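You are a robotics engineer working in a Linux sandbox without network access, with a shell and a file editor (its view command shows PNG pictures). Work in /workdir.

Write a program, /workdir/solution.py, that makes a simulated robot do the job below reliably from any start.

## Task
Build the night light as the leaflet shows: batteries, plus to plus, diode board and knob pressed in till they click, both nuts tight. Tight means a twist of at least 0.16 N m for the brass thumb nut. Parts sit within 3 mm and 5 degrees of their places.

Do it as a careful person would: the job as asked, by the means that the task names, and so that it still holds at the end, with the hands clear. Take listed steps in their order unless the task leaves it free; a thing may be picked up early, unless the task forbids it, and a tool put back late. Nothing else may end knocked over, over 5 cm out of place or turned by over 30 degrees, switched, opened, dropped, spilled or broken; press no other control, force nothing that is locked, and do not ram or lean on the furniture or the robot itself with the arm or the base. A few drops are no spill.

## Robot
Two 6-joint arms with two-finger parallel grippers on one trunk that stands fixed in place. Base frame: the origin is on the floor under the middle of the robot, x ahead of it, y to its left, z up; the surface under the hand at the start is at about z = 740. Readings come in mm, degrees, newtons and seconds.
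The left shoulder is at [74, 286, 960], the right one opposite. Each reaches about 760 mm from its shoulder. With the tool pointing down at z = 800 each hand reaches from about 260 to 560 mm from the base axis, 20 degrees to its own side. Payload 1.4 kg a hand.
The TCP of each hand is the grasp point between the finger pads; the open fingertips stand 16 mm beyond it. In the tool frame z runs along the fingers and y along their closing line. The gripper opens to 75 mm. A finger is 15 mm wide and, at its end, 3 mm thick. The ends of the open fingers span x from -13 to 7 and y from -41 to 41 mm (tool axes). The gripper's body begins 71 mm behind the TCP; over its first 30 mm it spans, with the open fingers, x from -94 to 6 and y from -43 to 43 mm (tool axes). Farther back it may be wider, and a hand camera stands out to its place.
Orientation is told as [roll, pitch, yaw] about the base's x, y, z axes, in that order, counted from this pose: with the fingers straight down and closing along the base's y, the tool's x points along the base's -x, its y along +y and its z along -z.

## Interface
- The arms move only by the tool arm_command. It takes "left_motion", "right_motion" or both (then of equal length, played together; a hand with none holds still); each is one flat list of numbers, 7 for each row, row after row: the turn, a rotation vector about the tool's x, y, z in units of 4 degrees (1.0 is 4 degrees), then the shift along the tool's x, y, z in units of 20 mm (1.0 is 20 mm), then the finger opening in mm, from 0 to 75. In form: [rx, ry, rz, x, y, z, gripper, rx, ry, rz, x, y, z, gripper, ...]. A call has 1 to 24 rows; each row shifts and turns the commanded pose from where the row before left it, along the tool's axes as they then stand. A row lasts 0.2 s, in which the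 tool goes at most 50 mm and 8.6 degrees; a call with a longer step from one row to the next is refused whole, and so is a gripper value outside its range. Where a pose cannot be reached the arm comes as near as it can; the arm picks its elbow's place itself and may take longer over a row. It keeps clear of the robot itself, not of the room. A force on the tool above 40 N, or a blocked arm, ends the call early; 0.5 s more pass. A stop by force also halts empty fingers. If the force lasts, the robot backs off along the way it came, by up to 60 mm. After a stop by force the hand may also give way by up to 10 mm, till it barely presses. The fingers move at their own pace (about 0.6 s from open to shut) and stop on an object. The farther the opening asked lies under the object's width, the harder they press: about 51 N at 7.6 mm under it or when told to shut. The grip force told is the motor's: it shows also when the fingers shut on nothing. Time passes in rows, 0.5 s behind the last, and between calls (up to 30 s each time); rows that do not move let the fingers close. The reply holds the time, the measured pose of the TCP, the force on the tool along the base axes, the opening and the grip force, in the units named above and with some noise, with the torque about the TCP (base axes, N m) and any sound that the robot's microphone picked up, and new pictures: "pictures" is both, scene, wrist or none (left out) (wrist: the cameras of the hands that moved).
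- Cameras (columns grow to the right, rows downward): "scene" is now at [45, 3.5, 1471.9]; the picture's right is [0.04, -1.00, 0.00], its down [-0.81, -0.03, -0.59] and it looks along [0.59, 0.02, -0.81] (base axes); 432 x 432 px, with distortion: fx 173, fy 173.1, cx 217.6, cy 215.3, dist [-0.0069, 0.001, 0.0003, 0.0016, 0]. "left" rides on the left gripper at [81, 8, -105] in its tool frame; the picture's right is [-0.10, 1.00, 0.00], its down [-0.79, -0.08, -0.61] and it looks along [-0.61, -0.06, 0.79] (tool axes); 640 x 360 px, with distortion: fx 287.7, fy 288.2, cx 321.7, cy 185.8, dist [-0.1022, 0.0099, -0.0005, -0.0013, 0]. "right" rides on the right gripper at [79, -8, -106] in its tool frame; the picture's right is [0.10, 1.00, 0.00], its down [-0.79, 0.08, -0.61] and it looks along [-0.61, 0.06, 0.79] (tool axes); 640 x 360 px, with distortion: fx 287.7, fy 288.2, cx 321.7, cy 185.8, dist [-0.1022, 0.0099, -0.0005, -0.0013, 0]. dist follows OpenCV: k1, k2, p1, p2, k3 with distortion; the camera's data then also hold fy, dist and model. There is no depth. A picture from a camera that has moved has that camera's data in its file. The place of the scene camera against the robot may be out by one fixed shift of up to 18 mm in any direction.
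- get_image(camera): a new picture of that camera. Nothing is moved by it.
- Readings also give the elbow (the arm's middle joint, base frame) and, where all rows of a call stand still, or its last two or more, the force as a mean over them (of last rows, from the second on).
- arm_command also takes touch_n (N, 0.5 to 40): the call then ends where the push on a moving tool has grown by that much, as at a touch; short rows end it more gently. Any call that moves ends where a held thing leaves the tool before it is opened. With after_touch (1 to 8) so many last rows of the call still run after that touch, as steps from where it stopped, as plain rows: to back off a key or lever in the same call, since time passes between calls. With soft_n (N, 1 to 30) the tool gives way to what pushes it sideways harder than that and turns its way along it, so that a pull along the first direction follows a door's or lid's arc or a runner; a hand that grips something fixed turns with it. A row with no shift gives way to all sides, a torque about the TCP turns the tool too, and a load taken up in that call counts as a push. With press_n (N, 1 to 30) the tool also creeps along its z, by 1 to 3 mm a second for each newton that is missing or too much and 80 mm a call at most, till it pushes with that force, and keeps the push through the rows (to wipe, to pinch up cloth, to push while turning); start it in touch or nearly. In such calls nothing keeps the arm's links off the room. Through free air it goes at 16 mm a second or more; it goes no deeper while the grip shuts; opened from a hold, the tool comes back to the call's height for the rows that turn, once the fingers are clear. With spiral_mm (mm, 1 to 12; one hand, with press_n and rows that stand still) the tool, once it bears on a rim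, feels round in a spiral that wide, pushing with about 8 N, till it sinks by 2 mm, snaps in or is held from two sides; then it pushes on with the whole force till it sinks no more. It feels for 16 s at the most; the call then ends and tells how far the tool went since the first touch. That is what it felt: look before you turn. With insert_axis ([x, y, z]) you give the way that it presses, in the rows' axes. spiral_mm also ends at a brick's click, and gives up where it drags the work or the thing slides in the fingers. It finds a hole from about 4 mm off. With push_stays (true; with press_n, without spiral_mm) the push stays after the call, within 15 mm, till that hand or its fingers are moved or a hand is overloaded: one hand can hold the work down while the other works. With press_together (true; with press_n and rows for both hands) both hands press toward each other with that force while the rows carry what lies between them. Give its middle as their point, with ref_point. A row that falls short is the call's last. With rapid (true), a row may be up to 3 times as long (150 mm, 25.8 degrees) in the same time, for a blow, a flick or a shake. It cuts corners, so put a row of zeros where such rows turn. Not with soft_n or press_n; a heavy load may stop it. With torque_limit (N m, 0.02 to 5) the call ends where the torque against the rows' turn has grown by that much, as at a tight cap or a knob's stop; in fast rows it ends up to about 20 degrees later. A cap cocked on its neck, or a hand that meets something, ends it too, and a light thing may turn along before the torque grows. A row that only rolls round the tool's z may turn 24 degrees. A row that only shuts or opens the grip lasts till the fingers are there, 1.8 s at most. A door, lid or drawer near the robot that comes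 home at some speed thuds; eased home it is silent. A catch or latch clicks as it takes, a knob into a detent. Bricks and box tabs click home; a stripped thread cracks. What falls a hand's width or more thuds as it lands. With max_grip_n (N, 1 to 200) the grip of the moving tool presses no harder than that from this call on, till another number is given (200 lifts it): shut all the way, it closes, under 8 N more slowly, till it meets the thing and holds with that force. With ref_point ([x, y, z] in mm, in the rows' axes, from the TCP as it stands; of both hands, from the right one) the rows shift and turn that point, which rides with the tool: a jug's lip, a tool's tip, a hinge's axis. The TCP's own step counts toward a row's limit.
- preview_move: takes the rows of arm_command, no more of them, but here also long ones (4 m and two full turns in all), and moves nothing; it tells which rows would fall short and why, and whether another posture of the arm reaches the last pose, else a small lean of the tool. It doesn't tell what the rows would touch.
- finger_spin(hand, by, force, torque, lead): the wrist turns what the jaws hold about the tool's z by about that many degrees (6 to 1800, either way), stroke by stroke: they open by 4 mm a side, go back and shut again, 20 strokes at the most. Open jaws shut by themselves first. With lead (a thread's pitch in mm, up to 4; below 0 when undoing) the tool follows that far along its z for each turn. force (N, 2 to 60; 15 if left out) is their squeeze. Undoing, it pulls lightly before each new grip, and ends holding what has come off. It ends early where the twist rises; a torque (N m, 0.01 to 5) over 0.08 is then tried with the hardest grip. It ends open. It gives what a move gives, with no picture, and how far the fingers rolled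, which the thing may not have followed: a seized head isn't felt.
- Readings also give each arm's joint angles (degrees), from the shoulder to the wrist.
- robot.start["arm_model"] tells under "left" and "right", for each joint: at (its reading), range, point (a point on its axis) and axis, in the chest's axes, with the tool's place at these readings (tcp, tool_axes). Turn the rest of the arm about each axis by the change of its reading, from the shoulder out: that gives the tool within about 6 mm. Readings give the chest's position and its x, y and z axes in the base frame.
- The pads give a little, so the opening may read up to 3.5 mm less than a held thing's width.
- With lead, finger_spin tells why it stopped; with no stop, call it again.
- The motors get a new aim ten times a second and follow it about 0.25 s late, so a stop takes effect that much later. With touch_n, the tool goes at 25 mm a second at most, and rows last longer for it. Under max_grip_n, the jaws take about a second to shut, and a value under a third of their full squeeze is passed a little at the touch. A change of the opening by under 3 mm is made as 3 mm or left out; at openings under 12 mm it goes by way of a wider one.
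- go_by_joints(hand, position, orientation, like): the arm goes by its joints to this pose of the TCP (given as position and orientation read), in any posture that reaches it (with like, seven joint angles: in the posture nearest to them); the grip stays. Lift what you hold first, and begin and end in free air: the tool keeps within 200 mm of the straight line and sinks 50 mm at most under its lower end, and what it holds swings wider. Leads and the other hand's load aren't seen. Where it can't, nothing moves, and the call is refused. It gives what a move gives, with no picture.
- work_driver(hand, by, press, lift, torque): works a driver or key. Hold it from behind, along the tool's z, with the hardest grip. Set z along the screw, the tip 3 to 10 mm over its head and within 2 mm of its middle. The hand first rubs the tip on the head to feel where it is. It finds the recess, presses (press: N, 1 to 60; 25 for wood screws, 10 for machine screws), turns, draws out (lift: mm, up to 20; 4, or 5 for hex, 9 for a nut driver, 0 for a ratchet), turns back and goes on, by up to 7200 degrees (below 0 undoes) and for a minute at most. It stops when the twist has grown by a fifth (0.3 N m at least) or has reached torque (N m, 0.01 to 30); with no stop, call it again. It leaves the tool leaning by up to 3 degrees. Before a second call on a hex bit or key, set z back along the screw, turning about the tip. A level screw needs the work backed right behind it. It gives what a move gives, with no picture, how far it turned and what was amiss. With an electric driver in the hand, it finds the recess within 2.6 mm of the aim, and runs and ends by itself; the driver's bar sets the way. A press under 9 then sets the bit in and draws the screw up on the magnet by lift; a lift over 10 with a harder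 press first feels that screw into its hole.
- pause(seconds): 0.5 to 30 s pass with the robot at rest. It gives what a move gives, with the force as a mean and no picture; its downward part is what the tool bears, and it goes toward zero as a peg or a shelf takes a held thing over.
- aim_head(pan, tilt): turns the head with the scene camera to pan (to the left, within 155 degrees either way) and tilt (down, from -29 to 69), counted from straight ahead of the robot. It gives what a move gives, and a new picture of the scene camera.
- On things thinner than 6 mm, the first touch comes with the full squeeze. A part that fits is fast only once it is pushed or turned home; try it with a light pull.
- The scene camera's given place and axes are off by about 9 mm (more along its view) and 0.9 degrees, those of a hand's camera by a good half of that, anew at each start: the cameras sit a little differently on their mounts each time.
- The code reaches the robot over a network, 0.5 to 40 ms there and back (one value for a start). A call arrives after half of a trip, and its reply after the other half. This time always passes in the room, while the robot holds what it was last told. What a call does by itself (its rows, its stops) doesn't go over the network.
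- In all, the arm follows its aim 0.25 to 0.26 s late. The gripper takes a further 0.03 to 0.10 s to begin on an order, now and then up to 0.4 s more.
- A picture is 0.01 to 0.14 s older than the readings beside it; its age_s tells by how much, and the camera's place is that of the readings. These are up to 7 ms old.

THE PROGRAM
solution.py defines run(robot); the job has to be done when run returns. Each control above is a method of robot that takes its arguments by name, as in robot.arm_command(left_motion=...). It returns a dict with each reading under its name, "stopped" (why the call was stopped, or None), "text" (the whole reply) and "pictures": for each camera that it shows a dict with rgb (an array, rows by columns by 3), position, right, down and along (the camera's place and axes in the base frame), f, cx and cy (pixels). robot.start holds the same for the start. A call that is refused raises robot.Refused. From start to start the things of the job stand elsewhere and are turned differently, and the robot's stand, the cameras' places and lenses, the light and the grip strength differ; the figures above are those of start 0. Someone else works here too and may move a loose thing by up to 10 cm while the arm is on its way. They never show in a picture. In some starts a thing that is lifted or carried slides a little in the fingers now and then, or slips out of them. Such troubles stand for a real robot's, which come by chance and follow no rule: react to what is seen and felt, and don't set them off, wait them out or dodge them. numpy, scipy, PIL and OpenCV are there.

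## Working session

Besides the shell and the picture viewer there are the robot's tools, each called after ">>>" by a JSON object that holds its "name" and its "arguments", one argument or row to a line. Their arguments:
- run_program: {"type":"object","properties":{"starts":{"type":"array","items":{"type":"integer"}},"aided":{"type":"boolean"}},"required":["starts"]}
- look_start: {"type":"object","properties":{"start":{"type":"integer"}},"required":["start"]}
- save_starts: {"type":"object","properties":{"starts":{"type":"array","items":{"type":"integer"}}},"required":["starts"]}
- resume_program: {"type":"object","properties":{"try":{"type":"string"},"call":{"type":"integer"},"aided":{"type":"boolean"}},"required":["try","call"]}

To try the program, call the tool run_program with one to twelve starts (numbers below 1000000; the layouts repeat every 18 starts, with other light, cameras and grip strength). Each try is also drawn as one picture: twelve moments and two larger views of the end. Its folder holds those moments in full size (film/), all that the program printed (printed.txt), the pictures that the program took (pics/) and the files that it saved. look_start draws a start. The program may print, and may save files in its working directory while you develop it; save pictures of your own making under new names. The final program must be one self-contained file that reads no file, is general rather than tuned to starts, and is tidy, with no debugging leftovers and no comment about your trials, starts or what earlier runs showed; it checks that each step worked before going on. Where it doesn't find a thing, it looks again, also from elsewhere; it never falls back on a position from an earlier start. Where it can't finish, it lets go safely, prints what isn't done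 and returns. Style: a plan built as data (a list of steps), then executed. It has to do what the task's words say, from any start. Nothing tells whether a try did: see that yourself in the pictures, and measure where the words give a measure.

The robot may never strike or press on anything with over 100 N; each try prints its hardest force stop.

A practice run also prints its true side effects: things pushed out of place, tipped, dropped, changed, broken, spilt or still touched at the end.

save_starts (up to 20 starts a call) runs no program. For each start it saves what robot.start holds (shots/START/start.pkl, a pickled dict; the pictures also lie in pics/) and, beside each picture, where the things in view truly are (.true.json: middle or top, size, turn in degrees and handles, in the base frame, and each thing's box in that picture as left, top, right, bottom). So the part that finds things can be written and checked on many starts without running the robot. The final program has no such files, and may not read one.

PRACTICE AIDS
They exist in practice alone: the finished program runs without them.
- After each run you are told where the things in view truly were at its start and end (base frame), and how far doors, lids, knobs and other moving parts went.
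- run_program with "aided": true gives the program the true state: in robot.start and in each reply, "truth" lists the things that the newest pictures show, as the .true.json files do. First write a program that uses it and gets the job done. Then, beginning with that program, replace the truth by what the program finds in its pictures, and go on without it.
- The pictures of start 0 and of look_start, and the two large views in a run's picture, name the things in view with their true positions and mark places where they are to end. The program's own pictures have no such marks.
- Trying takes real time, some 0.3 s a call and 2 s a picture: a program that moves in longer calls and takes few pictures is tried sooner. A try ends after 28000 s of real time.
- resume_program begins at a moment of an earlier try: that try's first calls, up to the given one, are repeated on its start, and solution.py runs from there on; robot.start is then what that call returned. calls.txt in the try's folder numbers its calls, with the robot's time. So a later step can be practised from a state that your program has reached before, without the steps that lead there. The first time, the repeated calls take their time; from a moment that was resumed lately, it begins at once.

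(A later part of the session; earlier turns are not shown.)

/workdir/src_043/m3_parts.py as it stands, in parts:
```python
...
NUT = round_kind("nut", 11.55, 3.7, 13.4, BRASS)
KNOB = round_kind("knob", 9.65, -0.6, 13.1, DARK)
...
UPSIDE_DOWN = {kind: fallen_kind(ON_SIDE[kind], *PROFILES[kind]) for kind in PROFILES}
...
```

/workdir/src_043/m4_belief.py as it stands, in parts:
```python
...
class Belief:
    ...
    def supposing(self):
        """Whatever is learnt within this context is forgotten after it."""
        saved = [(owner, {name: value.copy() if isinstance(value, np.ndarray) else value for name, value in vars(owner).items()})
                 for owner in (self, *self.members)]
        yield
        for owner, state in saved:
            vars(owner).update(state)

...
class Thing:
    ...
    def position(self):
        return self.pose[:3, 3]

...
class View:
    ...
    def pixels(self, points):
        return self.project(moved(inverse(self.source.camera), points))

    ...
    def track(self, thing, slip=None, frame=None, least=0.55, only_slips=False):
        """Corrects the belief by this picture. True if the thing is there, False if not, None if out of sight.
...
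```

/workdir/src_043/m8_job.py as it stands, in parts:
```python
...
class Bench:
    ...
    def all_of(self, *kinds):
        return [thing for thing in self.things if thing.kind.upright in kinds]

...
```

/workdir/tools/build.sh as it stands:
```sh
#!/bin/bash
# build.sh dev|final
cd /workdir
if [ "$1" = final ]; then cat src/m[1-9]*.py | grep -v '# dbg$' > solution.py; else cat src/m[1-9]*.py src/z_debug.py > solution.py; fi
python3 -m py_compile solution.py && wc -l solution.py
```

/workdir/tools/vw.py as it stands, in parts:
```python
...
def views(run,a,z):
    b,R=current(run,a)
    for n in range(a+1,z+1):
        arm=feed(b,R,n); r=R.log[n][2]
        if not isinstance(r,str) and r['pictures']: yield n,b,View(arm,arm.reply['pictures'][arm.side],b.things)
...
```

```bash
cd /workdir; for s in 302 317 310 319; do echo "--- $s"; grep -v "  try \[\|^    \[\|steer\|grasp err\|in hand" runs/043_start$s/notes.txt | sed -n '/final tips\|SETUP\|FALLEN/,$p' | cut -c1-190; done; cat /tmp/rc.txt
```

```text
--- 302
SETUP the knob is not where it was
FALLEN knob 1 [([388.0, -103.0, 753.0], 0)]
== test knob try 0 call 41 t 111
    as None: [116.  42.]
    as 2: [253.  16.]
    rings []
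  found knob True [ 388.2  -103.04  745.98    0.07   -0.     -0.01] [253.  16.] 
    as None: [70. 41.]
    as 2: [207.  66.]
    rings [0.006000000052154064, 0.010999999940395355, 0.009999999776482582, 0.012000000104308128]
  found knob True [ 388.02 -102.85  746.03    0.02   -0.01   -0.  ] [207.  66.] 
RESULT knob [ 388.02 -102.85  746.03] [([388.0, -103.0, 753.0], 0)]
SETUP the left arm has stopped short: stopped in row 5 (left hand): the held thing left the tool; the commanded pose is now the measured one
FALLEN nut 2 [([320.0, 29.0, 747.0], 180), ([390.0, -171.0, 753.0], 0)]
== test nut try 0 call 92 t 262
    as None: [138.  68.]
    as 2: [292.   5.]
    rings []
  found nut True [320.32  31.27 739.3   -0.27  -0.38  -0.11] [292.   5.] 
    as None: [65. 31.]
    as 2: [290.   7.]
    rings [0.07100000232458115, 0.0560000017285347, 0.041999999433755875, 0.06300000101327896]
  found nut True [320.06  31.03 739.79  -0.02  -0.04   0.01] [290.   7.] DOWN
  nut: right cost 0.1 final tips True gap 8.0 goal [323.71  50.   740.     0.     0.    60.  ]
    as None: [306.  36.]
    as 2: [0. 0.]
  found nut True [321.46  53.16 740.03   0.03  -0.08  60.15] [306.  36.] SIDE
  nut: left cost 0.1 final tips True gap 8.0 goal [323.71  75.   740.     0.     0.   -60.  ]
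    as None: [0. 0.]
    as 2: [278.  18.]
    rings [0.014000000432133675, 0.017999999225139618, 0.009999999776482582, 0.010999999940395355]
  found nut True [325.86  76.03 739.96   0.07  -0.64   0.01] [278.  18.] 
RESULT nut [325.86  76.03 739.96] [([325.0, 75.0, 747.0], 0), ([390.0, -171.0, 753.0], 0)]
cpu 213.485474555
--- 317
FALLEN knob 1 [([384.0, -126.0, 750.0], 90)]
== test knob try 0 call 52 t 128
    as None: [305.  11.]
    as 2: [179.  90.]
  found knob True [ 384.2  -125.27  739.95   -0.     -0.    -57.85] [305.  11.] SIDE
    as None: [294.  20.]
    as 2: [40.85 26.  ]
  found knob True [ 384.3  -125.12  739.86    0.      0.02  -58.16] [294.  20.] SIDE
  knob: right cost 0.1 final tips True gap 8.0 goal [ 408.7 -125.   740.     0.     0.     0. ]
    as None: [141.55  67.  ]
    as 2: [268.   0.]
    rings [0.014000000432133675, 0.017000000923871994, 0.013000000268220901, 0.032999999821186066]
  found knob True [ 410.93 -122.83  739.98    0.02   -0.03    0.  ] [268.   0.] 
RESULT knob [ 410.93 -122.83  739.98] [([411.0, -123.0, 747.0], 0)]
SETUP the nut is not where it was
FALLEN nut 2 [([338.0, -333.0, 747.0], 0), ([479.0, -424.0, 753.0], 0)]
== test nut try 0 call 97 t 255
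    as None: [260.3  50. ]
    as 2: [288.   9.]
    rings []
  found nut True [ 479.91 -424.36  745.93   -0.09   -0.06    0.01] [288.   9.] 
    as None: [179.55 133.  ]
    as 2: [281.  17.]
    rings [0.013000000268220901, 0.00800000037997961, 0.00800000037997961, 0.008999999612569809]
  found nut True [ 479.42 -424.44  745.99    0.03    0.05   -0.02] [281.  17.] 
RESULT nut [ 479.42 -424.44  745.99] [([338.0, -333.0, 747.0], 0), ([479.0, -424.0, 753.0], 0)]
cpu 155.451461144
--- 310
SETUP the left arm has stopped short: out of reach
FALLEN knob 2 [([329.0, -47.0, 750.0], 90)]
== test knob try 0 call 60 t 150
    as None: [300.  11.]
    as 2: [183.  82.]
  found knob True [327.85 -47.34 739.85  -1.19   2.06  59.67] [300.  11.] SIDE
    as None: [290.  23.]
    as 2: [65.55 27.  ]
  found knob True [327.48 -47.42 739.83  -1.33   2.31  59.51] [290.  23.] SIDE
  knob: left cost 0.1 final tips True gap 8.0 goal [326.89 -25.   740.     0.     0.   -60.  ]
    as None: [72.2 35. ]
    as 2: [269.   0.]
    rings [0.009999999776482582, 0.012000000104308128, 0.04899999871850014, 0.020999999716877937]
  found knob True [327.2  -22.71 739.97   0.04  -0.07  -0.01] [269.   0.] 
RESULT knob [327.2  -22.71 739.97] [([328.0, -23.0, 747.0], 0)]
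SETUP the right arm has stopped short: stopped in row 8 (right hand): the held thing left the tool; the commanded pose is now the measured one
FALLEN nut 1 [([357.0, -225.0, 753.0], 0), ([445.0, -260.0, 759.0], 118)]
== test nut try 0 call 120 t 316
    as None: [206. 138.]
    as 2: [285.  21.]
    rings []
  found nut True [ 452.38 -258.85  753.49    6.52  -58.14    1.38] [285.  21.] 
    as None: [33. 17.]
    as 2: [260.  44.]
    rings [0.10499999672174454, 0.09099999815225601, 0.1459999978542328, 0.10499999672174454]
  found nut True [ 452.06 -258.86  753.7     5.87  -57.59    1.48] [260.  44.] DOWN
  nut: right cost 2.5 final tips True gap 8.0 goal [453.79  25.   740.     0.     0.    60.  ]
    as None: [300.  30.]
    as 2: [0. 0.]
  found nut True [457.61  22.31 739.99  -0.01   0.02  62.88] [300.  30.] SIDE
  nut: left cost 0.4 final tips True gap 8.0 goal [378.79   0.   740.     0.     0.    30.  ]
    as None: [0. 0.]
    as 2: [278.  18.]
    rings [0.00800000037997961, 0.00800000037997961, 0.019999999552965164, 0.014999999664723873]
  found nut True [373.68  -0.14 739.98   0.04  -0.01   0.01] [278.  18.] 
RESULT nut [373.68  -0.14 739.98] [([358.0, -225.0, 753.0], 0), ([374.0, -1.0, 747.0], 0)]
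cpu 183.076167185
--- 319
SETUP the knob is not where it was
FALLEN knob 1 [([487.0, -311.0, 753.0], 0)]
== test knob try 0 call 41 t 114
    as None: [192. 126.]
    as 2: [257.  10.]
    rings []
  found knob True [ 487.02 -311.65  746.07    0.1     0.2    -0.01] [257.  10.] 
    as None: [0. 0.]
    as 2: [225.  47.]
    rings [0.01600000075995922, 0.01899999938905239, 0.014999999664723873, 0.020999999716877937]
  found knob True [ 487.06 -312.19  746.23   -0.35    0.39   -0.01] [225.  47.] 
RESULT knob [ 487.06 -312.19  746.23] [([487.0, -311.0, 753.0], 0)]
SETUP the nut is not where it was
FALLEN nut 2 [([475.0, -435.0, 753.0], 0)]
== test nut try 0 call 63 t 209
    as None: [31. 11.]
    as 2: [297.   0.]
    rings []
  found nut True [ 474.76 -435.92  745.99   -0.03    0.     -0.01] [297.   0.] 
    as None: [0. 0.]
    as 2: [298.   1.]
    rings [0.023000000044703484, 0.014999999664723873, 0.014999999664723873, 0.017000000923871994]
  found nut True [ 474.91 -436.22  746.17   -0.26    0.49   -0.01] [298.   1.] 
RESULT nut [ 474.91 -436.22  746.17] [([475.0, -435.0, 753.0], 0)]
cpu 168.865436903
039_start216 [('nut', 0.015, 191), ('nut', None, 195), ('knob', 0.021, 192)]
039_start217 [('nut', 0.013, 178), ('nut', 0.012, 182), ('knob', 0.042, 183)]
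039_start218 [('nut', 0.02, 185), ('nut', 0.016, 183), ('knob', 0.059, 191)]
039_start219 [('nut', 0.014, 179), ('nut', 0.015, 179), ('knob', 0.011, 181)]
039_start220 [('nut', 0.019, 187), ('nut', 0.019, 185), ('knob', 0.025, 186)]
039_start221 [('nut', 0.023, 181), ('nut', 0.023, 176), ('knob', 0.063, 183)]
039_start222 [('nut', None, 194), ('nut', 0.02, 196), ('knob', 0.043, 195)]
039_start223 [('nut', 0.025, 185)]
039_start224 [('nut', 0.026, 178), ('nut', 0.006, 184), ('knob', 0.051, 179)]
039_start225 [('nut', 0.018, 188), ('nut', None, 192), ('knob', 0.013, 189)]
039_start226 [('nut', 0.014, 186), ('nut', 0.017, 191), ('knob', 0.03, 190)]
039_start227 [('nut', 0.017, 187), ('nut', 0.012, 185), ('knob', 0.022, 182)]
041_start228 [('nut', 0.021, 179), ('nut', None, 179), ('knob', 0.016, 204)]
041_start229 [('nut', 0.013, 180), ('nut', None, 186), ('knob', 0.015, 181)]
041_start230 [('nut', 0.023, 188), ('nut', 0.019, 188), ('knob', 0.011, 188)]
041_start231 [('nut', 0.009, 181), ('nut', None, 181), ('knob', 0.009, 178)]
041_start232 [('nut', 0.011, 184), ('nut', 0.025, 187), ('knob', 0.029, 184)]
041_start233 [('nut', 0.023, 180)]
041_start234 [('nut', 0.015, 180), ('nut', None, 180), ('knob', 0.029, 178)]
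041_start235 [('nut', 0.022, 180), ('nut', 0.023, 180), ('knob', 0.021, 178)]
041_start236 []
041_start237 [('nut', 0.013, 176), ('nut', 0.02, 175), ('knob', 0.011, 178)]
041_start238 [('nut', 0.011, 180), ('nut', 0.013, 183), ('knob', 0.012, 180)]
041_start239 [('nut', 0.012, 185), ('nut', 0.022, 187), ('knob', 0.018, 190)]
```

```bash
cd /workdir/tools && cat > pk.py <<'EOF'
from vw import *
import core
core.note=lambda *a: print(*a)
for run,a,z,k in (('042_start317',169,181,KNOB),('042_start317',80,92,NUT),('042_start323',89,102,NUT)):
    for n,b,v in views(run,a,z):
        part=min(b.all_of(k),key=lambda t:np.linalg.norm(v.pixels(t.position[None])[0]-(320,150))); part.kind=UPSIDE_DOWN[k]
        with b.belief.supposing(): v.track(part,(8,8,2,3,3,5))
EOF
python3 pk.py; cd ..; grep -n -B6 "out of reach" runs/043_start310/notes.txt | cut -c1-200; sed -n 1,160p src/m5_arm.py
```

```text
    [0r] knob True 0.99/80/1.8 slip 0 
    [0r] knob True 0.98/80/1.4 slip 0 
    [0r] knob True 1.00/82/1.2 slip 0 
    [0r] knob True 1.00/83/1.3 slip 0 
    [0r] knob True 1.00/83/1.5 slip 0 
    [0r] knob True 1.00/83/1.0 slip 0 
    [0r] nut True 0.97/74/0.3 slip 0 
    [0r] nut True 0.97/74/0.8 slip 0 
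    [0r] nut True 0.96/73/0.6 slip 0 
    [0r] nut True 1.00/76/0.3 slip 0 
    [0r] nut True 1.00/76/0.3 slip 0 
    [0r] nut True 1.00/76/0.9 slip 0 
    [0l] nut True 0.97/74/1.3 slip 0 
    [0l] nut True 0.99/75/1.1 slip 0 
    [0l] nut True 1.00/76/0.8 slip 0 
    [0l] nut True 1.00/76/0.8 slip 0 
    [0l] nut True 1.00/76/1.1 slip 0 
    [0l] nut True 1.00/76/0.6 slip 0 
96-    [43l] knob True 0.85/67/1.1 slip 0 
97-    [44l] knob True 0.80/53/1.5 slip 0 
98-    steer 0 miss 0.69 [ 0.    0.    0.   -0.11 -0.21  0.  ]
99-    grasp err [-0.06  0.24  0.83 -0.01 -0.04  0.06]
100-    [49l] knob True 0.97/34/3.0 slip 1 
101-    in hand [-1.67 -0.21  2.35 -0.01  0.73  0.01] 18.7 [0.0, -0.7, -2.3]
102:SETUP the left arm has stopped short: out of reach


# -------------------------------------------------------------------- arms

class Arm(ArmModel):
    """Drives one arm in joint space, making up for its calibration errors and its friction."""

    def __init__(self, robot, belief, side):
        super().__init__(belief, side, robot.start, robot.start["pictures"][side])
        self.robot, self.reply = robot, robot.start
        self.command, self.grip, self.load, self.taken = self.motors.copy(), 75.0, None, None
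        self.droop = np.array([0.0, -0.3, 0.25, -0.2, 0.0, 0.0])
        self.friction = np.array([0.35, 1.3, 0.9, 1.1, 1.15, 0.95])
        self.kick = np.array([self.friction * 1.5] * 2)
        self.heard, self.parked, self.grasp, self.way_out = "", False, None, UP

    @property
    def force(self):
        return np.array(self.reply[self.side + "_ft_force"])

    def anchor(self):
        """Sets the robot's commanded pose anew, since it creeps off the sum of the rows. For free air only."""
        with contextlib.suppress(self.robot.Refused):
            self.reply = self.robot.go_by_joints(hand=self.side, like=list(self.reply[self.side + "_joint angles"]),
                                                 **pose_reading(chain(self.sign, self.command)[0]))
            self.take_reading(self.reply)
            if self.reply["stopped"]:
                self.command = self.motors.copy()

    def motors_for(self, joints):
        return joints - self.bias(joints - self.errors[self.OFFSET])

    def room(self, T, sink=10.0, elbow=0.0):
        """Degrees left to a joint limit, the stand or a least elbow angle, at tool poses of any leading shape."""
        motors = self.joints_for(T) - self.bias(self.motors)
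        return np.fmin(joint_room(motors), np.fmin(stand_gap(self.sign, motors, sink) / 2, motors[..., 2] - elbow))

    def links(self, joints):
        """Points along the arm from its elbow to its fingers, for true joint angles."""
        tool, points, _ = self.chain(joints)
        return np.concatenate([np.linspace(a, b, 6) for a, b in itertools.pairwise([*points[2:5], tool[:3, 3]])])

    def play(self, commands, grip=None, picture=False, **options):
        """Sends joint commands as rows; one row each, unless the step is too long for one."""
        self.grip = self.grip if grip is None else float(np.clip(grip, 0, 75))
        rows, last, longest = [], self.command, 3 if options.get("rapid") else 1
        for command in np.clip(commands, JOINT_LOW - (5, 8, 12, 1.7, 5, 1.7), JOINT_HIGH + (5, 4, 5, 1.7, 5, 1.7)):
            for count in itertools.count(1):
                poses = chain(self.sign, np.linspace(last, command, count + 1))[0]
                steps = np.array([to_twist(inverse(a) @ b) for a, b in zip(poses, poses[1:])])
                if (np.linalg.norm(steps.reshape(-1, 2, 3), axis=2) < np.array([48, 8.4]) * longest).all():
                    break
            rows += [[*(step[3:] / 4), *(step[:3] / 20), self.grip] for step in steps]
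            last = command
        for first in range(0, len(rows), 24):
            motion = [float(v) for row in rows[first:first + 24] for v in row]
            shot = "wrist" if picture and first + 24 >= len(rows) else "none"
            self.reply = self.robot.arm_command(**{self.side + "_motion": motion}, pictures=shot, **options)
            self.heard += self.reply["text"]
            if self.reply["stopped"] or "out of reach" in self.reply["text"]:
                self.take_reading(self.reply)
                self.command = last = self.motors.copy()
                if self.reply["stopped"] or abs(np.array(rows)[:, :6]).max() > 1e-3:
                    raise Trouble(f"the {self.side} arm has stopped short: {self.reply['stopped'] or 'out of reach'}")
        self.command = last
        self.take_reading(self.reply, self.command - self.droop)

    def follow(self, path, extra=0, learn=True, **options):
        """Follows true joint angles, leading each joint by its friction. Extra is added to the commands."""
        targets = np.array([self.motors_for(q) for q in path])
        commands, last, way = [], self.motors - self.BACKLASH * self.lag, np.zeros(6)
        run = np.zeros(6)
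        for target in targets:
            step = target - last
            moving = abs(step) > 0.06
            run = np.where(moving, np.where(step * way > 0, run, 0) + abs(step), run)
            way, last = np.where(moving, np.sign(step), way), np.where(moving, target, last)
            held = np.where(way == 0, self.motors, target + self.BACKLASH * way)
            commands.append(held + self.droop + self.friction * way)
        if self.load and self.load.kind in STAGES:
            extra = np.array([self.bearing(q, self.chain(q)[0][:3, 3], (0, 0, BASE_WEIGHT)) for q in path])
        commands = np.array(commands) + extra
        # With a nearly straight elbow the arm takes longer to come to rest.
        rests = 5 if min(self.motors[2], *targets[-3:, 2]) < 45 else 1
        self.play([*commands, *[commands[-1]] * rests], **options)
        if learn:
            miss = np.where(run > 0.4, np.clip(held - self.motors, -0.8, 0.8), 0)
            self.droop += 0.5 * miss
            self.friction += 0.15 * miss * way

    def reaching(self, T):
        """True joint angles for tool poses that have to be within reach."""
        joints = self.joints_for(T)
        if joint_room(joints - self.bias(self.motors)).min() < -1.5:
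            raise Trouble(f"the {self.side} arm does not reach that far")
        return joints

    def straight(self, goal, step=10.0):
        """True joint angles along a straight line of the tool."""
        start = self.pose
        twist = to_twist(inverse(start) @ goal)
        count = int(max(np.linalg.norm(twist[:3]), np.linalg.norm(twist[3:]) * 4) / step) + 1
        return self.reaching(np.array([start @ from_twist(twist * (k + 1) / count) for k in range(count)]))

    def glide(self, goal, step=10.0, **options):
        self.follow(self.straight(goal, step), **options)

    def back_out(self):
        """Draws the hand out of whatever it is in."""
        goals = [shifted(self.pose, self.way_out * distance) for distance in (50, 30, 15)]
        goals, self.way_out = [goal for goal in goals if self.room(goal) > 0], UP
        if self.pose[2, 3] < TABLE_Z + 170:
            self.follow(self.straight(goals[0], 7) if goals else [self.joints - 3 * SHOULDER], learn=False)

    def resting(self):
        """The command under which the joints stay where they are without any strain."""
        return self.motors + self.droop

    def nudge(self, change, **options):
        """Moves joints by fractions of a degree with one short pulse, and learns how hard that has to be."""
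        way = np.sign(change) * (abs(change) > 0.035)
        size, index = np.minimum(abs(change), 0.6), ((way > 0).astype(int), np.arange(6))
        rest, before = self.resting(), self.motors
        self.play([rest + way * (self.kick[index] + 1.8 * size), rest], rapid=True, **options)
        self.kick[index] += abs(way) * 1.3 * np.clip(size - way * (self.motors - before), -0.3, 0.25)
        self.kick = np.clip(self.kick, 0.7 * self.friction, 2.6 * self.friction)

    def correction(self, points, targets, joints):
        """The change of some joints that takes points of the tool to targets, and the miss that would be left."""
        _, origins, axes = self.chain(self.joints)
        J = RAD * np.cross(axes, points[:, None] - origins).transpose(0, 2, 1) * np.isin(np.arange(6), joints)
        rise = float(1 in joints)
        A = np.r_[J[:, :2].reshape(-1, 6), rise * J[:, 2].mean(0)[None]]
        wanted = np.r_[(targets - points)[:, :2].ravel(), rise * (targets - points)[:, 2].mean()]
        change = np.linalg.solve(A.T @ A + np.diag([1e-3, 1e-3, 1e-3, 0.02, 0.02, 0.05]), A.T @ wanted)
        return change, np.linalg.norm(J[:, :2, 3:] @ change[3:], axis=1).max()

    def set_grip(self, opening, **options):
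        self.play([self.command] * 2, grip=opening, **options)

    def shut(self, force):
        """Shuts the fingers with at most so much force, and waits for them."""
        self.play([self.resting()] * 2, grip=0, max_grip_n=force)
        for _ in range(4):
            before = self.opening
            self.set_grip(0)
            if abs(before - self.opening) < 0.5 and self.reply[self.side + "_grip_force"] > min(force / 2, 20):
                break

    def holds(self):
        """Whether the shut fingers stand as far apart as the last grasp should leave them."""
        return abs(self.opening - self.grasp.width + 1) < min(3 + abs(self.grasp.lean) / 5, self.opening + 1)

    def bearing(self, joints, point, force):
        """What to add to the joint commands for the tool to press with a force at a point."""
        _, origins, axes = self.chain(joints)
        return (axes * np.cross(point - origins, force)).sum(1) / 1000 / STIFFNESS
```

```bash
cd /workdir
tools/build.sh final; grep -n "note(\|truth\|CALLS\|snapshot\|sounds(\|dbg\|open(" solution.py; cat > tools/lint.py <<'EOF'
import ast,re,collections
src=open('/workdir/solution.py').read(); tree=ast.parse(src)
names=collections.Counter(re.findall(r'[A-Za-z_]\w*',re.sub(r'""".*?"""|#.*','',src,flags=re.S) if 0 else ' '.join([n.id for n in ast.walk(tree) if isinstance(n,ast.Name) and isinstance(n.ctx,ast.Load)]+[n.attr for n in ast.walk(tree) if isinstance(n,ast.Attribute) and isinstance(n.ctx,ast.Load)])))
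for n in ast.walk(tree):
    if isinstance(n,(ast.FunctionDef,ast.ClassDef)) and not names[n.name] and not n.name.startswith('__'): print('unused def',n.name)
    if isinstance(n,ast.Attribute) and isinstance(n.ctx,ast.Store) and not names[n.attr]: print('unused attr',n.attr,n.lineno)
    if isinstance(n,ast.FunctionDef):
        st={x.id for x in ast.walk(n) if isinstance(x,ast.Name) and isinstance(x.ctx,ast.Store)}|{a.arg for a in n.args.args}; ld={x.id for x in ast.walk(n) if isinstance(x,ast.Name) and isinstance(x.ctx,ast.Load)}
        for v in st-ld-{'_','self'}: print('unused local',n.name,v)
for n in tree.body:
    if isinstance(n,ast.Assign):
        for x in ast.walk(n):
            if isinstance(x,ast.Name) and isinstance(x.ctx,ast.Store) and not names[x.id] and x.id!='_': print('unused global',x.id)
import builtins
defined={x.id for x in ast.walk(tree) if isinstance(x,ast.Name) and isinstance(x.ctx,ast.Store)}|{n.name for n in ast.walk(tree) if isinstance(n,(ast.FunctionDef,ast.ClassDef))}|{a.arg for a in ast.walk(tree) if isinstance(a,ast.arg)}|set(dir(builtins))|{(a.asname or a.name) for a in ast.walk(tree) if isinstance(a,ast.alias)}|{h.name for h in ast.walk(tree) if isinstance(h,ast.ExceptHandler)}
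print('undefined',{x.id for x in ast.walk(tree) if isinstance(x,ast.Name)}-defined)
print('longest line',max(map(len,src.split('\n'))), sum(len(l)>140 for l in src.split('\n')))
EOF
python3 tools/lint.py; grep -n "^\s*#\|  # " solution.py
```

```text
2686 solution.py
undefined set()
longest line 152 5
30:# ---------------------------------------------------------------- geometry
105:# -------------------------------------------------------------- kinematics
210:# ------------------------------------------------------------- edge models
211:# A shape gives the edges that show from an eye point, one row for each sample:
212:# position, tangent, outward direction, and the colour in which the inside is
213:# richer than the outside.
219:# The panes' colours are blind to the edges between pale wood and its dark slots.
326:# The outer front edge and the inner back edge of a finger, from its tip on:
327:# tool x, distance from the pad's plane, tool z.
363:# ------------------------------------------------------------------- parts
364:# Every part has its origin in the middle of its underside, with x along its
365:# length; a battery has it in its centre, with x toward the plus end.
516:# The base takes on a new look with each of these parts.
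540:# ------------------------------------------------------------------ belief
647:        # However far the joints are off, the tool's place reads about right in the middle of the arm's range.
744:# ------------------------------------------------------------------ vision
928:                # Blur moves all edges in or out by a common amount, which is left open.
936:        # The model's size and squareness are only so good, which matters for small things.
1001:# -------------------------------------------------------------------- arms
1081:        # With a nearly straight elbow the arm takes longer to come to rest.
1158:# ---------------------------------------------------------------- planning
1162:# How far the pane board is drawn when a pane stands beyond the reach of an upright hand.
1164:# Elbow angles under which the arm seats nothing, and under which its small steps become jerky.
1166:# How far each finger may stand off a part on the way in, and what a narrow gap costs.
1321:                # The plate hides the base, but for the end that the camera sees beyond it.
1516:# --------------------------------------------------------------- searching
1525:# Upside down, a nut shows the rim of its collar and the knob that of its bore: about the radius, and the least contrast.
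1654:        # The frames hide much of their board, so it is looked for again once they are known.
1779:# --------------------------------------------------------------- the bench
1782:# Where the left hand looks over the table from: x, y, yaw and opening. The right one mirrors it.
1813:    # ---- looking
1896:            # Seen edge on, a pane would not betray a slip, so its pose is worked out afresh each time.
1929:    # ---- moving
2001:    # ---- taking and leaving
2210:# ----------------------------------------------------------------- seating
2382:        # Seen edge on, a pane may deceive.
2470:# ------------------------------------------------------------------- steps
2575:# -------------------------------------------------------------------- plan
```

```bash
cd /workdir && tools/build.sh final && cp solution.py final_044.py && rm -rf src_044 && cp -r src src_044
```

```text
2686 solution.py
```

>>> {"name": "run_program", "arguments": {
  "starts": [240,241,242,243,244,245,246,247,248,249,250,251]
}}

```text
start 240: the program ran to its end; ended at 1195 s after 739 calls; force stops 0; side effects: none; picture: runs/044_start240/film.png
truly, at the start (base frame, mm): night light base middle [447.0, 39.0, 769.0], turned 137.0 degrees; walnut frame middle [366.0, 334.0, 761.0], turned 80.0 degrees; white acrylic frame middle [587.0, 385.0, 758.0], turned -68.0 degrees; slotted top plate middle [477.0, 323.0, 761.0], turned -86.0 degrees; orange acrylic pane middle [523.0, -229.0, 775.0], turned -90.0 degrees; green acrylic pane middle [598.0, -357.0, 793.0], turned -90.0 degrees; blue acrylic pane middle [598.0, -229.0, 810.0], turned -90.0 degrees; diode board middle [354.0, -425.0, 749.0], turned 76.0 degrees; blue battery middle [337.0, -272.0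, 747.0], turned -83.0 degrees; blue battery middle [405.0, -174.0, 753.0], turned 22.0 degrees; brass thumb nut middle [657.0, -334.0, 747.0], turned 159.0 degrees; brass thumb nut middle [665.0, -421.0, 747.0], turned -72.0 degrees; frame parts board middle [477.0, 323.0, 748.0], turned -86.0 degrees; pane parts board middle [503.0, -295.0, 750.0], turned -90.0 degrees
truly, at the end (base frame, mm): night light base middle [368.0, 0.0, 769.0], turned -91.0 degrees; walnut frame middle [368.0, 1.0, 763.0], turned -91.0 degrees; white acrylic frame middle [368.0, 0.0, 773.0], turned -91.0 degrees; slotted top plate middle [368.0, 0.0, 783.0], turned -91.0 degrees; orange acrylic pane middle [351.0, -39.0, 799.0], turned -91.0 degrees; green acrylic pane middle [367.0, -40.0, 817.0], turned -91.0 degrees; blue acrylic pane middle [383.0, -40.0, 834.0], turned -91.0 degrees; dimmer knob middle [368.0, 24.0, 797.0], turned -131.0 degrees; brass thumb nut middle [366.0, -104.0, 795.0], turned -114.0 degrees; brass thumb nut middle [370.0, 104.0, 795.0], turned -36.0 degrees; frame parts board middle [478.0, 323.0, 748.0], turned -86.0 degrees; pane parts board middle [462.0, -288.0, 750.0], turned -94.0 degrees
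second nut: the nut is not where it was
The night light is built.

start 241: the program ran to its end; ended at 1108 s after 683 calls; force stops 0; side effects: none; picture: runs/044_start241/film.png
truly, at the start (base frame, mm): night light base middle [472.0, 153.0, 769.0], turned 131.0 degrees; walnut frame middle [421.0, 585.0, 761.0], turned -94.0 degrees; white acrylic frame middle [634.0, 550.0, 755.0], turned -73.0 degrees; slotted top plate middle [518.0, 489.0, 761.0], turned -90.0 degrees; orange acrylic pane middle [523.0, -79.0, 775.0], turned -90.0 degrees; green acrylic pane middle [598.0, -207.0, 793.0], turned -90.0 degrees; blue acrylic pane middle [598.0, -79.0, 810.0], turned -90.0 degrees; diode board middle [460.0, -226.0, 751.0], turned 116.0 degrees; dimmer knob middle [463.0, -22.0, 753.0], turned 88.0 degrees; blue battery middle [377.0, -25.0, 753.0], turned 155.0 degrees; blue battery middle [393.0, -116.0, 753.0], turned 156.0 degrees; brass thumb nut middle [344.0, -286.0, 747.0], turned -102.0 degrees; brass thumb nut middle [334.0, -166.0, 747.0], turned -50.0 degrees; frame parts board middle [518.0, 489.0, 748.0], turned -90.0 degrees; pane parts board middle [503.0, -145.0, 750.0], turned -90.0 degrees
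truly, at the end (base frame, mm): night light base middle [369.0, 152.0, 769.0], turned -90.0 degrees; walnut frame middle [369.0, 152.0, 763.0], turned 90.0 degrees; white acrylic frame middle [369.0, 152.0, 773.0], turned 90.0 degrees; slotted top plate middle [369.0, 152.0, 783.0], turned -90.0 degrees; orange acrylic pane middle [353.0, 112.0, 799.0], turned -90.0 degrees; green acrylic pane middle [369.0, 112.0, 817.0], turned -90.0 degrees; blue acrylic pane middle [385.0, 112.0, 834.0], turned -90.0 degrees; diode board middle [369.0, 112.0, 763.0], turned -90.0 degrees; dimmer knob middle [369.0, 176.0, 797.0], turned -1.0 degrees; brass thumb nut middle [370.0, 256.0, 795.0], turned -34.0 degrees; brass thumb nut middle [369.0, 48.0, 795.0], turned 32.0 degrees; frame parts board middle [511.0, 486.0, 748.0], turned -89.0 degrees; pane parts board middle [460.0, -145.0, 750.0], turned -94.0 degrees
second nut: the nut is not where it was
The night light is built.

start 242: the program ran to its end; ended at 1137 s after 713 calls; force stops 0; side effects: none; picture: runs/044_start242/film.png
truly, at the start (base frame, mm): night light base middle [307.0, 125.0, 769.0], turned -167.0 degrees; walnut frame middle [234.0, 441.0, 761.0], turned 79.0 degrees; white acrylic frame middle [437.0, 393.0, 761.0], turned -104.0 degrees; slotted top plate middle [341.0, 408.0, 761.0], turned 73.0 degrees; orange acrylic pane middle [373.0, -179.0, 775.0], turned -90.0 degrees; green acrylic pane middle [448.0, -307.0, 793.0], turned -90.0 degrees; blue acrylic pane middle [448.0, -179.0, 810.0], turned -90.0 degrees; diode board middle [277.0, -399.0, 748.0], turned -2.0 degrees; dimmer knob middle [245.0, -227.0, 753.0], turned -84.0 degrees; blue battery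 middle [325.0, -74.0, 747.0], turned -176.0 degrees; blue battery middle [237.0, -171.0, 753.0], turned -68.0 degrees; brass thumb nut middle [197.0, -262.0, 747.0], turned -99.0 degrees; pane parts board middle [353.0, -245.0, 750.0], turned -90.0 degrees; frame parts board middle [349.0, 415.0, 748.0], turned -104.0 degrees; night light leaflet middle [628.0, -1.0, 873.0], turned -87.0 degrees
truly, at the end (base frame, mm): night light base middle [327.0, 99.0, 769.0], turned -121.0 degrees; walnut frame middle [326.0, 99.0, 763.0], turned 58.0 degrees; white acrylic frame middle [327.0, 99.0, 773.0], turned 59.0 degrees; slotted top plate middle [326.0, 99.0, 783.0], turned -122.0 degrees; orange acrylic pane middle [292.0, 73.0, 799.0], turned -122.0 degrees; green acrylic pane middle [305.0, 64.0, 817.0], turned -122.0 degrees; blue acrylic pane middle [319.0, 56.0, 834.0], turned -122.0 degrees; dimmer knob middle [339.0, 120.0, 797.0], turned 154.0 degrees; brass thumb nut middle [381.0, 188.0, 795.0], turned -18.0 degrees; brass thumb nut middle [272.0, 10.0, 795.0], turned -27.0 degrees; frame parts board middle [349.0, 415.0, 748.0], turned -104.0 degrees; pane parts board middle [353.0, -245.0, 750.0], turned -90.0 degrees
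white frame: the white frame does not find its way into its place
The night light is built.

start 243: the program ran to its end; ended at 1428 s after 1006 calls; force stops 0; side effects: none; picture: runs/044_start243/film.png
truly, at the start (base frame, mm): night light base middle [392.0, 24.0, 769.0], turned -111.0 degrees; walnut frame middle [383.0, 331.0, 761.0], turned -89.0 degrees; white acrylic frame middle [585.0, 403.0, 756.0], turned 81.0 degrees; slotted top plate middle [473.0, 333.0, 761.0], turned -89.0 degrees; orange acrylic pane middle [473.0, -229.0, 775.0], turned -90.0 degrees; green acrylic pane middle [548.0, -357.0, 793.0], turned -90.0 degrees; blue acrylic pane middle [548.0, -229.0, 810.0], turned -90.0 degrees; diode board middle [342.0, -410.0, 751.0], turned -25.0 degrees; dimmer knob middle [426.0, -150.0, 750.0], turned 168.0 degrees; blue battery middle [340.0, -188.0, 753.0], turned -173.0 degrees; blue battery middle [361.0, -259.0, 753.0], turned 47.0 degrees; brass thumb nut middle [290.0, -311.0, 747.0], turned 103.0 degrees; brass thumb nut middle [613.0, -347.0, 747.0], turned -133.0 degrees; pane parts board middle [453.0, -295.0, 750.0], turned -90.0 degrees; frame parts board middle [473.0, 333.0, 748.0], turned -89.0 degrees; night light leaflet middle [731.0, -55.0, 873.0], turned -81.0 degrees
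truly, at the end (base frame, mm): night light base middle [390.0, 27.0, 769.0], turned -110.0 degrees; walnut frame middle [390.0, 27.0, 763.0], turned -110.0 degrees; white acrylic frame middle [391.0, 27.0, 773.0], turned -110.0 degrees; slotted top plate middle [390.0, 27.0, 783.0], turned -110.0 degrees; orange acrylic pane middle [361.0, -5.0, 799.0], turned -110.0 degrees; green acrylic pane middle [376.0, -11.0, 817.0], turned -110.0 degrees; blue acrylic pane middle [391.0, -16.0, 834.0], turned -110.0 degrees; dimmer knob middle [399.0, 50.0, 797.0], turned 8.0 degrees; brass thumb nut middle [355.0, -71.0, 795.0], turned 176.0 degrees; brass thumb nut middle [426.0, 125.0, 795.0], turned 46.0 degrees; frame parts board middle [473.0, 333.0, 748.0], turned -89.0 degrees; pane parts board middle [453.0, -295.0, 750.0], turned -90.0 degrees
knob: the knob has been moved
knob: the knob is not where it was
blue pane: the blue pane does not find its way into its place
The night light is built.

start 244: the program ran to its end; ended at 1209 s after 779 calls; force stops 0; side effects: none; picture: runs/044_start244/film.png
truly, at the start (base frame, mm): night light base middle [507.0, 39.0, 769.0], turned 25.0 degrees; walnut frame middle [426.0, 285.0, 761.0], turned -89.0 degrees; white acrylic frame middle [606.0, 287.0, 761.0], turned -89.0 degrees; slotted top plate middle [516.0, 286.0, 761.0], turned -89.0 degrees; orange acrylic pane middle [523.0, -229.0, 775.0], turned -90.0 degrees; green acrylic pane middle [598.0, -357.0, 793.0], turned -90.0 degrees; blue acrylic pane middle [598.0, -229.0, 810.0], turned -90.0 degrees; diode board middle [367.0, -451.0, 745.0], turned 177.0 degrees; dimmer knob middle [366.0, -285.0, 751.0], turned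 72.0 degrees; blue battery middle [491.0, -180.0, 753.0], turned -92.0 degrees; blue battery middle [400.0, -163.0, 753.0], turned -27.0 degrees; brass thumb nut middle [468.0, -340.0, 753.0], turned 90.0 degrees; brass thumb nut middle [384.0, -352.0, 753.0], turned 66.0 degrees; pane parts board middle [503.0, -295.0, 750.0], turned -90.0 degrees; frame parts board middle [516.0, 286.0, 748.0], turned -89.0 degrees
truly, at the end (base frame, mm): night light base middle [366.0, 3.0, 769.0], turned -90.0 degrees; walnut frame middle [366.0, 3.0, 763.0], turned -90.0 degrees; white acrylic frame middle [366.0, 3.0, 773.0], turned -90.0 degrees; slotted top plate middle [366.0, 3.0, 783.0], turned -90.0 degrees; orange acrylic pane middle [350.0, -38.0, 799.0], turned -90.0 degrees; green acrylic pane middle [366.0, -37.0, 817.0], turned -90.0 degrees; blue acrylic pane middle [382.0, -37.0, 834.0], turned -90.0 degrees; dimmer knob middle [366.0, 27.0, 797.0], turned 10.0 degrees; brass thumb nut middle [367.0, -101.0, 795.0], turned -169.0 degrees; brass thumb nut middle [366.0, 107.0, 795.0], turned 63.0 degrees; pane parts board middle [462.0, -289.0, 750.0], turned -93.0 degrees; frame parts board middle [516.0, 286.0, 748.0], turned -89.0 degrees
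The night light is built.

start 245: the program ran to its end; ended at 1032 s after 638 calls; force stops 0; side effects: none; picture: runs/044_start245/film.png
truly, at the start (base frame, mm): night light base middle [513.0, 44.0, 769.0], turned 175.0 degrees; walnut frame middle [409.0, 336.0, 761.0], turned -101.0 degrees; white acrylic frame middle [586.0, 303.0, 761.0], turned -101.0 degrees; slotted top plate middle [498.0, 319.0, 761.0], turned -101.0 degrees; orange acrylic pane middle [523.0, -229.0, 775.0], turned -90.0 degrees; green acrylic pane middle [598.0, -357.0, 793.0], turned -90.0 degrees; blue acrylic pane middle [598.0, -229.0, 810.0], turned -90.0 degrees; diode board middle [394.0, -396.0, 751.0], turned 93.0 degrees; dimmer knob middle [416.0, -302.0, 753.0], turned -163.0 degrees; blue battery middle [377.0, -269.0, 753.0], turned 177.0 degrees; blue battery middle [298.0, -217.0, 747.0], turned 102.0 degrees; brass thumb nut middle [338.0, -333.0, 747.0], turned 45.0 degrees; brass thumb nut middle [479.0, -424.0, 753.0], turned 147.0 degrees; frame parts board middle [498.0, 319.0, 748.0], turned -101.0 degrees; pane parts board middle [503.0, -295.0, 750.0], turned -90.0 degrees
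truly, at the end (base frame, mm): night light base middle [409.0, -2.0, 769.0], turned -60.0 degrees; walnut frame middle [409.0, -2.0, 763.0], turned 120.0 degrees; white acrylic frame middle [409.0, -2.0, 773.0], turned 120.0 degrees; slotted top plate middle [409.0, -2.0, 783.0], turned -60.0 degrees; orange acrylic pane middle [414.0, -45.0, 799.0], turned -61.0 degrees; green acrylic pane middle [428.0, -37.0, 817.0], turned -61.0 degrees; blue acrylic pane middle [442.0, -29.0, 834.0], turned -60.0 degrees; diode board middle [429.0, -37.0, 763.0], turned 120.0 degrees; dimmer knob middle [397.0, 19.0, 797.0], turned 136.0 degrees; brass thumb nut middle [460.0, -92.0, 795.0], turned 150.0 degrees; brass thumb nut middle [358.0, 89.0, 795.0], turned 159.0 degrees; pane parts board middle [461.0, -292.0, 750.0], turned -92.0 degrees; frame parts board middle [498.0, 319.0, 748.0], turned -101.0 degrees
The night light is built.

start 246: the program ran to its end; ended at 1044 s after 663 calls; force stops 0; side effects: none; picture: runs/044_start246/film.png
truly, at the start (base frame, mm): night light base middle [349.0, 76.0, 769.0], turned 172.0 degrees; walnut frame middle [288.0, 472.0, 756.0], turned -68.0 degrees; white acrylic frame middle [503.0, 440.0, 761.0], turned -89.0 degrees; slotted top plate middle [413.0, 421.0, 761.0], turned -85.0 degrees; orange acrylic pane middle [423.0, -129.0, 775.0], turned -90.0 degrees; green acrylic pane middle [498.0, -257.0, 793.0], turned -90.0 degrees; blue acrylic pane middle [498.0, -129.0, 810.0], turned -90.0 degrees; diode board middle [303.0, -334.0, 750.0], turned -113.0 degrees; dimmer knob middle [387.0, -115.0, 753.0], turned 19.0 degrees; blue battery middle [353.0, -105.0, 753.0], turned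 -90.0 degrees; blue battery middle [297.0, -49.0, 751.0], turned 89.0 degrees; brass thumb nut middle [234.0, -216.0, 747.0], turned -68.0 degrees; pane parts board middle [403.0, -195.0, 750.0], turned -90.0 degrees; frame parts board middle [413.0, 421.0, 748.0], turned -85.0 degrees; night light leaflet middle [663.0, 45.0, 873.0], turned -86.0 degrees
truly, at the end (base frame, mm): night light base middle [390.0, 104.0, 769.0], turned -119.0 degrees; walnut frame middle [390.0, 104.0, 763.0], turned -120.0 degrees; white acrylic frame middle [390.0, 104.0, 773.0], turned -120.0 degrees; slotted top plate middle [389.0, 105.0, 783.0], turned -119.0 degrees; orange acrylic pane middle [356.0, 78.0, 799.0], turned -119.0 degrees; green acrylic pane middle [370.0, 70.0, 817.0], turned -119.0 degrees; blue acrylic pane middle [384.0, 62.0, 834.0], turned -120.0 degrees; dimmer knob middle [401.0, 125.0, 797.0], turned -72.0 degrees; brass thumb nut middle [441.0, 194.0, 795.0], turned -110.0 degrees; brass thumb nut middle [338.0, 13.0, 795.0], turned -16.0 degrees; frame parts board middle [413.0, 421.0, 748.0], turned -85.0 degrees; pane parts board middle [401.0, -194.0, 750.0], turned -91.0 degrees
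first nut: the nut is not where it was
The night light is built.

start 247: the program ran to its end; ended at 1100 s after 666 calls; force stops 0; side effects: none; picture: runs/044_start247/film.png
truly, at the start (base frame, mm): night light base middle [453.0, -36.0, 769.0], turned -67.0 degrees; walnut frame middle [423.0, 274.0, 761.0], turned -83.0 degrees; white acrylic frame middle [602.0, 296.0, 761.0], turned -83.0 degrees; slotted top plate middle [505.0, 363.0, 760.0], turned 88.0 degrees; orange acrylic pane middle [523.0, -279.0, 775.0], turned -90.0 degrees; green acrylic pane middle [598.0, -407.0, 793.0], turned -90.0 degrees; blue acrylic pane middle [598.0, -279.0, 810.0], turned -90.0 degrees; diode board middle [347.0, -395.0, 749.0], turned -116.0 degrees; dimmer knob middle [487.0, -311.0, 753.0], turned 95.0 degrees; blue battery middle [448.0, -223.0, 753.0], turned -141.0 degrees; blue battery middle [384.0, -287.0, 753.0], turned 163.0 degrees; brass thumb nut middle [647.0, -409.0, 747.0], turned -84.0 degrees; brass thumb nut middle [475.0, -435.0, 753.0], turned -126.0 degrees; frame parts board middle [512.0, 285.0, 748.0], turned -83.0 degrees; pane parts board middle [503.0, -345.0, 750.0], turned -90.0 degrees
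truly, at the end (base frame, mm): night light base middle [451.0, -39.0, 769.0], turned -69.0 degrees; walnut frame middle [451.0, -39.0, 763.0], turned -69.0 degrees; white acrylic frame middle [451.0, -39.0, 773.0], turned -69.0 degrees; slotted top plate middle [451.0, -39.0, 783.0], turned -69.0 degrees; orange acrylic pane middle [450.0, -82.0, 799.0], turned -69.0 degrees; green acrylic pane middle [465.0, -76.0, 817.0], turned -69.0 degrees; blue acrylic pane middle [480.0, -70.0, 834.0], turned -69.0 degrees; diode board middle [466.0, -76.0, 763.0], turned -69.0 degrees; dimmer knob middle [443.0, -17.0, 797.0], turned 25.0 degrees; brass thumb nut middle [414.0, 58.0, 795.0], turned 162.0 degrees; brass thumb nut middle [489.0, -136.0, 795.0], turned -23.0 degrees; pane parts board middle [461.0, -340.0, 750.0], turned -93.0 degrees; frame parts board middle [512.0, 285.0, 748.0], turned -83.0 degrees
The night light is built.

start 248: the program ran to its end; ended at 1190 s after 685 calls; force stops 0; side effects: none; picture: runs/044_start248/film.png
truly, at the start (base frame, mm): night light base middle [417.0, 213.0, 769.0], turned -12.0 degrees; walnut frame middle [287.0, 554.0, 755.0], turned 90.0 degrees; white acrylic frame middle [497.0, 513.0, 761.0], turned 92.0 degrees; slotted top plate middle [400.0, 502.0, 761.0], turned -90.0 degrees; orange acrylic pane middle [423.0, -79.0, 775.0], turned -90.0 degrees; green acrylic pane middle [498.0, -207.0, 793.0], turned -90.0 degrees; blue acrylic pane middle [498.0, -79.0, 810.0], turned -90.0 degrees; diode board middle [264.0, -161.0, 750.0], turned 116.0 degrees; dimmer knob middle [388.0, -103.0, 753.0], turned -17.0 degrees; blue battery middle [382.0, -31.0, 753.0], turned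 -109.0 degrees; blue battery middle [307.0, 0.0, 747.0], turned -175.0 degrees; brass thumb nut middle [322.0, -302.0, 747.0], turned 10.0 degrees; brass thumb nut middle [390.0, -171.0, 753.0], turned -73.0 degrees; pane parts board middle [403.0, -145.0, 750.0], turned -90.0 degrees; frame parts board middle [400.0, 502.0, 748.0], turned -90.0 degrees; night light leaflet middle [703.0, 215.0, 873.0], turned -82.0 degrees
truly, at the end (base frame, mm): night light base middle [342.0, 176.0, 769.0], turned -119.0 degrees; walnut frame middle [342.0, 176.0, 763.0], turned -119.0 degrees; white acrylic frame middle [342.0, 176.0, 773.0], turned -119.0 degrees; slotted top plate middle [342.0, 176.0, 783.0], turned -119.0 degrees; orange acrylic pane middle [309.0, 149.0, 799.0], turned -119.0 degrees; green acrylic pane middle [323.0, 141.0, 817.0], turned -119.0 degrees; blue acrylic pane middle [337.0, 133.0, 834.0], turned -119.0 degrees; diode board middle [323.0, 141.0, 763.0], turned -119.0 degrees; dimmer knob middle [354.0, 197.0, 797.0], turned -104.0 degrees; brass thumb nut middle [292.0, 85.0, 795.0], turned 83.0 degrees; brass thumb nut middle [392.0, 267.0, 795.0], turned -9.0 degrees; frame parts board middle [400.0, 502.0, 748.0], turned -90.0 degrees; pane parts board middle [403.0, -145.0, 750.0], turned -90.0 degrees
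The night light is built.

start 249: the program ran to its end; ended at 1073 s after 686 calls; force stops 0; side effects: none; picture: runs/044_start249/film.png
truly, at the start (base frame, mm): night light base middle [413.0, 6.0, 769.0], turned 96.0 degrees; walnut frame middle [334.0, 362.0, 759.0], turned 103.0 degrees; white acrylic frame middle [592.0, 453.0, 753.0], turned 88.0 degrees; slotted top plate middle [486.0, 353.0, 761.0], turned 93.0 degrees; orange acrylic pane middle [473.0, -229.0, 775.0], turned -90.0 degrees; green acrylic pane middle [548.0, -357.0, 793.0], turned -90.0 degrees; blue acrylic pane middle [548.0, -229.0, 810.0], turned -90.0 degrees; diode board middle [321.0, -424.0, 750.0], turned 121.0 degrees; dimmer knob middle [400.0, -274.0, 753.0], turned 150.0 degrees; blue battery middle [442.0, -250.0, 753.0], turned -87.0 degrees; blue battery middle [353.0, -205.0, 753.0], turned -90.0 degrees; brass thumb nut middle [441.0, -428.0, 753.0], turned 62.0 degrees; pane parts board middle [453.0, -295.0, 750.0], turned -90.0 degrees; frame parts board middle [465.0, 367.0, 748.0], turned -89.0 degrees
truly, at the end (base frame, mm): night light base middle [400.0, -3.0, 769.0], turned -61.0 degrees; walnut frame middle [400.0, -4.0, 763.0], turned -61.0 degrees; white acrylic frame middle [400.0, -3.0, 773.0], turned -61.0 degrees; slotted top plate middle [399.0, -3.0, 783.0], turned -61.0 degrees; orange acrylic pane middle [405.0, -46.0, 799.0], turned -61.0 degrees; green acrylic pane middle [419.0, -38.0, 817.0], turned -61.0 degrees; blue acrylic pane middle [433.0, -30.0, 834.0], turned -61.0 degrees; diode board middle [419.0, -38.0, 763.0], turned -61.0 degrees; dimmer knob middle [388.0, 18.0, 797.0], turned 88.0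 degrees; brass thumb nut middle [350.0, 88.0, 795.0], turned 85.0 degrees; brass thumb nut middle [450.0, -94.0, 795.0], turned 163.0 degrees; frame parts board middle [465.0, 367.0, 748.0], turned -89.0 degrees; pane parts board middle [455.0, -296.0, 750.0], turned -90.0 degrees
The night light is built.

start 250: the program ran to its end; ended at 1135 s after 754 calls; force stops 0; side effects: none; picture: runs/044_start250/film.png
truly, at the start (base frame, mm): night light base middle [460.0, 33.0, 769.0], turned 6.0 degrees; walnut frame middle [367.0, 319.0, 753.0], turned 97.0 degrees; white acrylic frame middle [634.0, 453.0, 753.0], turned 101.0 degrees; slotted top plate middle [485.0, 453.0, 759.0], turned -78.0 degrees; orange acrylic pane middle [523.0, -179.0, 775.0], turned -90.0 degrees; green acrylic pane middle [598.0, -307.0, 793.0], turned -90.0 degrees; blue acrylic pane middle [598.0, -179.0, 810.0], turned -90.0 degrees; diode board middle [386.0, -384.0, 751.0], turned 83.0 degrees; dimmer knob middle [419.0, -207.0, 753.0], turned 120.0 degrees; blue battery middle [453.0, -115.0, 753.0], turned -93.0 degrees; blue battery middle [389.0, -126.0, 753.0], turned -156.0 degrees; brass thumb nut middle [377.0, -284.0, 753.0], turned -58.0 degrees; brass thumb nut middle [462.0, -395.0, 747.0], turned 86.0 degrees; pane parts board middle [503.0, -245.0, 750.0], turned -90.0 degrees; frame parts board middle [500.0, 398.0, 748.0], turned -87.0 degrees
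truly, at the end (base frame, mm): night light base middle [370.0, 51.0, 769.0], turned -91.0 degrees; walnut frame middle [370.0, 50.0, 763.0], turned -91.0 degrees; white acrylic frame middle [370.0, 50.0, 773.0], turned 89.0 degrees; slotted top plate middle [369.0, 50.0, 783.0], turned -91.0 degrees; orange acrylic pane middle [353.0, 10.0, 799.0], turned -91.0 degrees; green acrylic pane middle [369.0, 10.0, 817.0], turned -91.0 degrees; blue acrylic pane middle [385.0, 10.0, 834.0], turned -91.0 degrees; dimmer knob middle [370.0, 75.0, 797.0], turned 29.0 degrees; brass thumb nut middle [371.0, 155.0, 795.0], turned -74.0 degrees; brass thumb nut middle [368.0, -53.0, 795.0], turned 130.0 degrees; frame parts board middle [500.0, 398.0, 748.0], turned -87.0 degrees; pane parts board middle [461.0, -241.0, 750.0], turned -94.0 degrees
blue pane: the blue pane is not where it was
The night light is built.

start 251: the program ran to its end; ended at 961 s after 589 calls; force stops 0; side effects: none; picture: runs/044_start251/film.png
truly, at the start (base frame, mm): night light base middle [366.0, -11.0, 769.0], turned 167.0 degrees; walnut frame middle [306.0, 451.0, 755.0], turned -86.0 degrees; white acrylic frame middle [503.0, 332.0, 761.0], turned -97.0 degrees; slotted top plate middle [414.0, 343.0, 761.0], turned -97.0 degrees; orange acrylic pane middle [432.0, -261.0, 775.0], turned -87.0 degrees; green acrylic pane middle [514.0, -385.0, 793.0], turned -87.0 degrees; blue acrylic pane middle [507.0, -257.0, 810.0], turned -87.0 degrees; diode board middle [329.0, -362.0, 751.0], turned 81.0 degrees; dimmer knob middle [336.0, -151.0, 747.0], turned -100.0 degrees; blue battery middle [399.0, -223.0, 753.0], turned 101.0 degrees; blue battery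 middle [269.0, -157.0, 747.0], turned -148.0 degrees; brass thumb nut middle [233.0, -311.0, 747.0], turned 168.0 degrees; brass thumb nut middle [244.0, -435.0, 747.0], turned 56.0 degrees; frame parts board middle [414.0, 343.0, 748.0], turned -97.0 degrees; pane parts board middle [416.0, -328.0, 750.0], turned -87.0 degrees
truly, at the end (base frame, mm): night light base middle [366.0, -23.0, 769.0], turned 121.0 degrees; walnut frame middle [366.0, -23.0, 763.0], turned 122.0 degrees; white acrylic frame middle [366.0, -23.0, 773.0], turned -58.0 degrees; slotted top plate middle [365.0, -22.0, 783.0], turned 122.0 degrees; green acrylic pane middle [345.0, 12.0, 817.0], turned 122.0 degrees; blue acrylic pane middle [331.0, 3.0, 834.0], turned 122.0 degrees; diode board middle [345.0, 11.0, 763.0], turned -59.0 degrees; dimmer knob middle [378.0, -43.0, 797.0], turned 21.0 degrees; brass thumb nut middle [312.0, 66.0, 795.0], turned 20.0 degrees; brass thumb nut middle [420.0, -112.0, 795.0], turned -121.0 degrees; frame parts board middle [414.0, 343.0, 748.0], turned -97.0 degrees; pane parts board middle [416.0, -328.0, 750.0], turned -87.0 degrees
The night light is built.
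```

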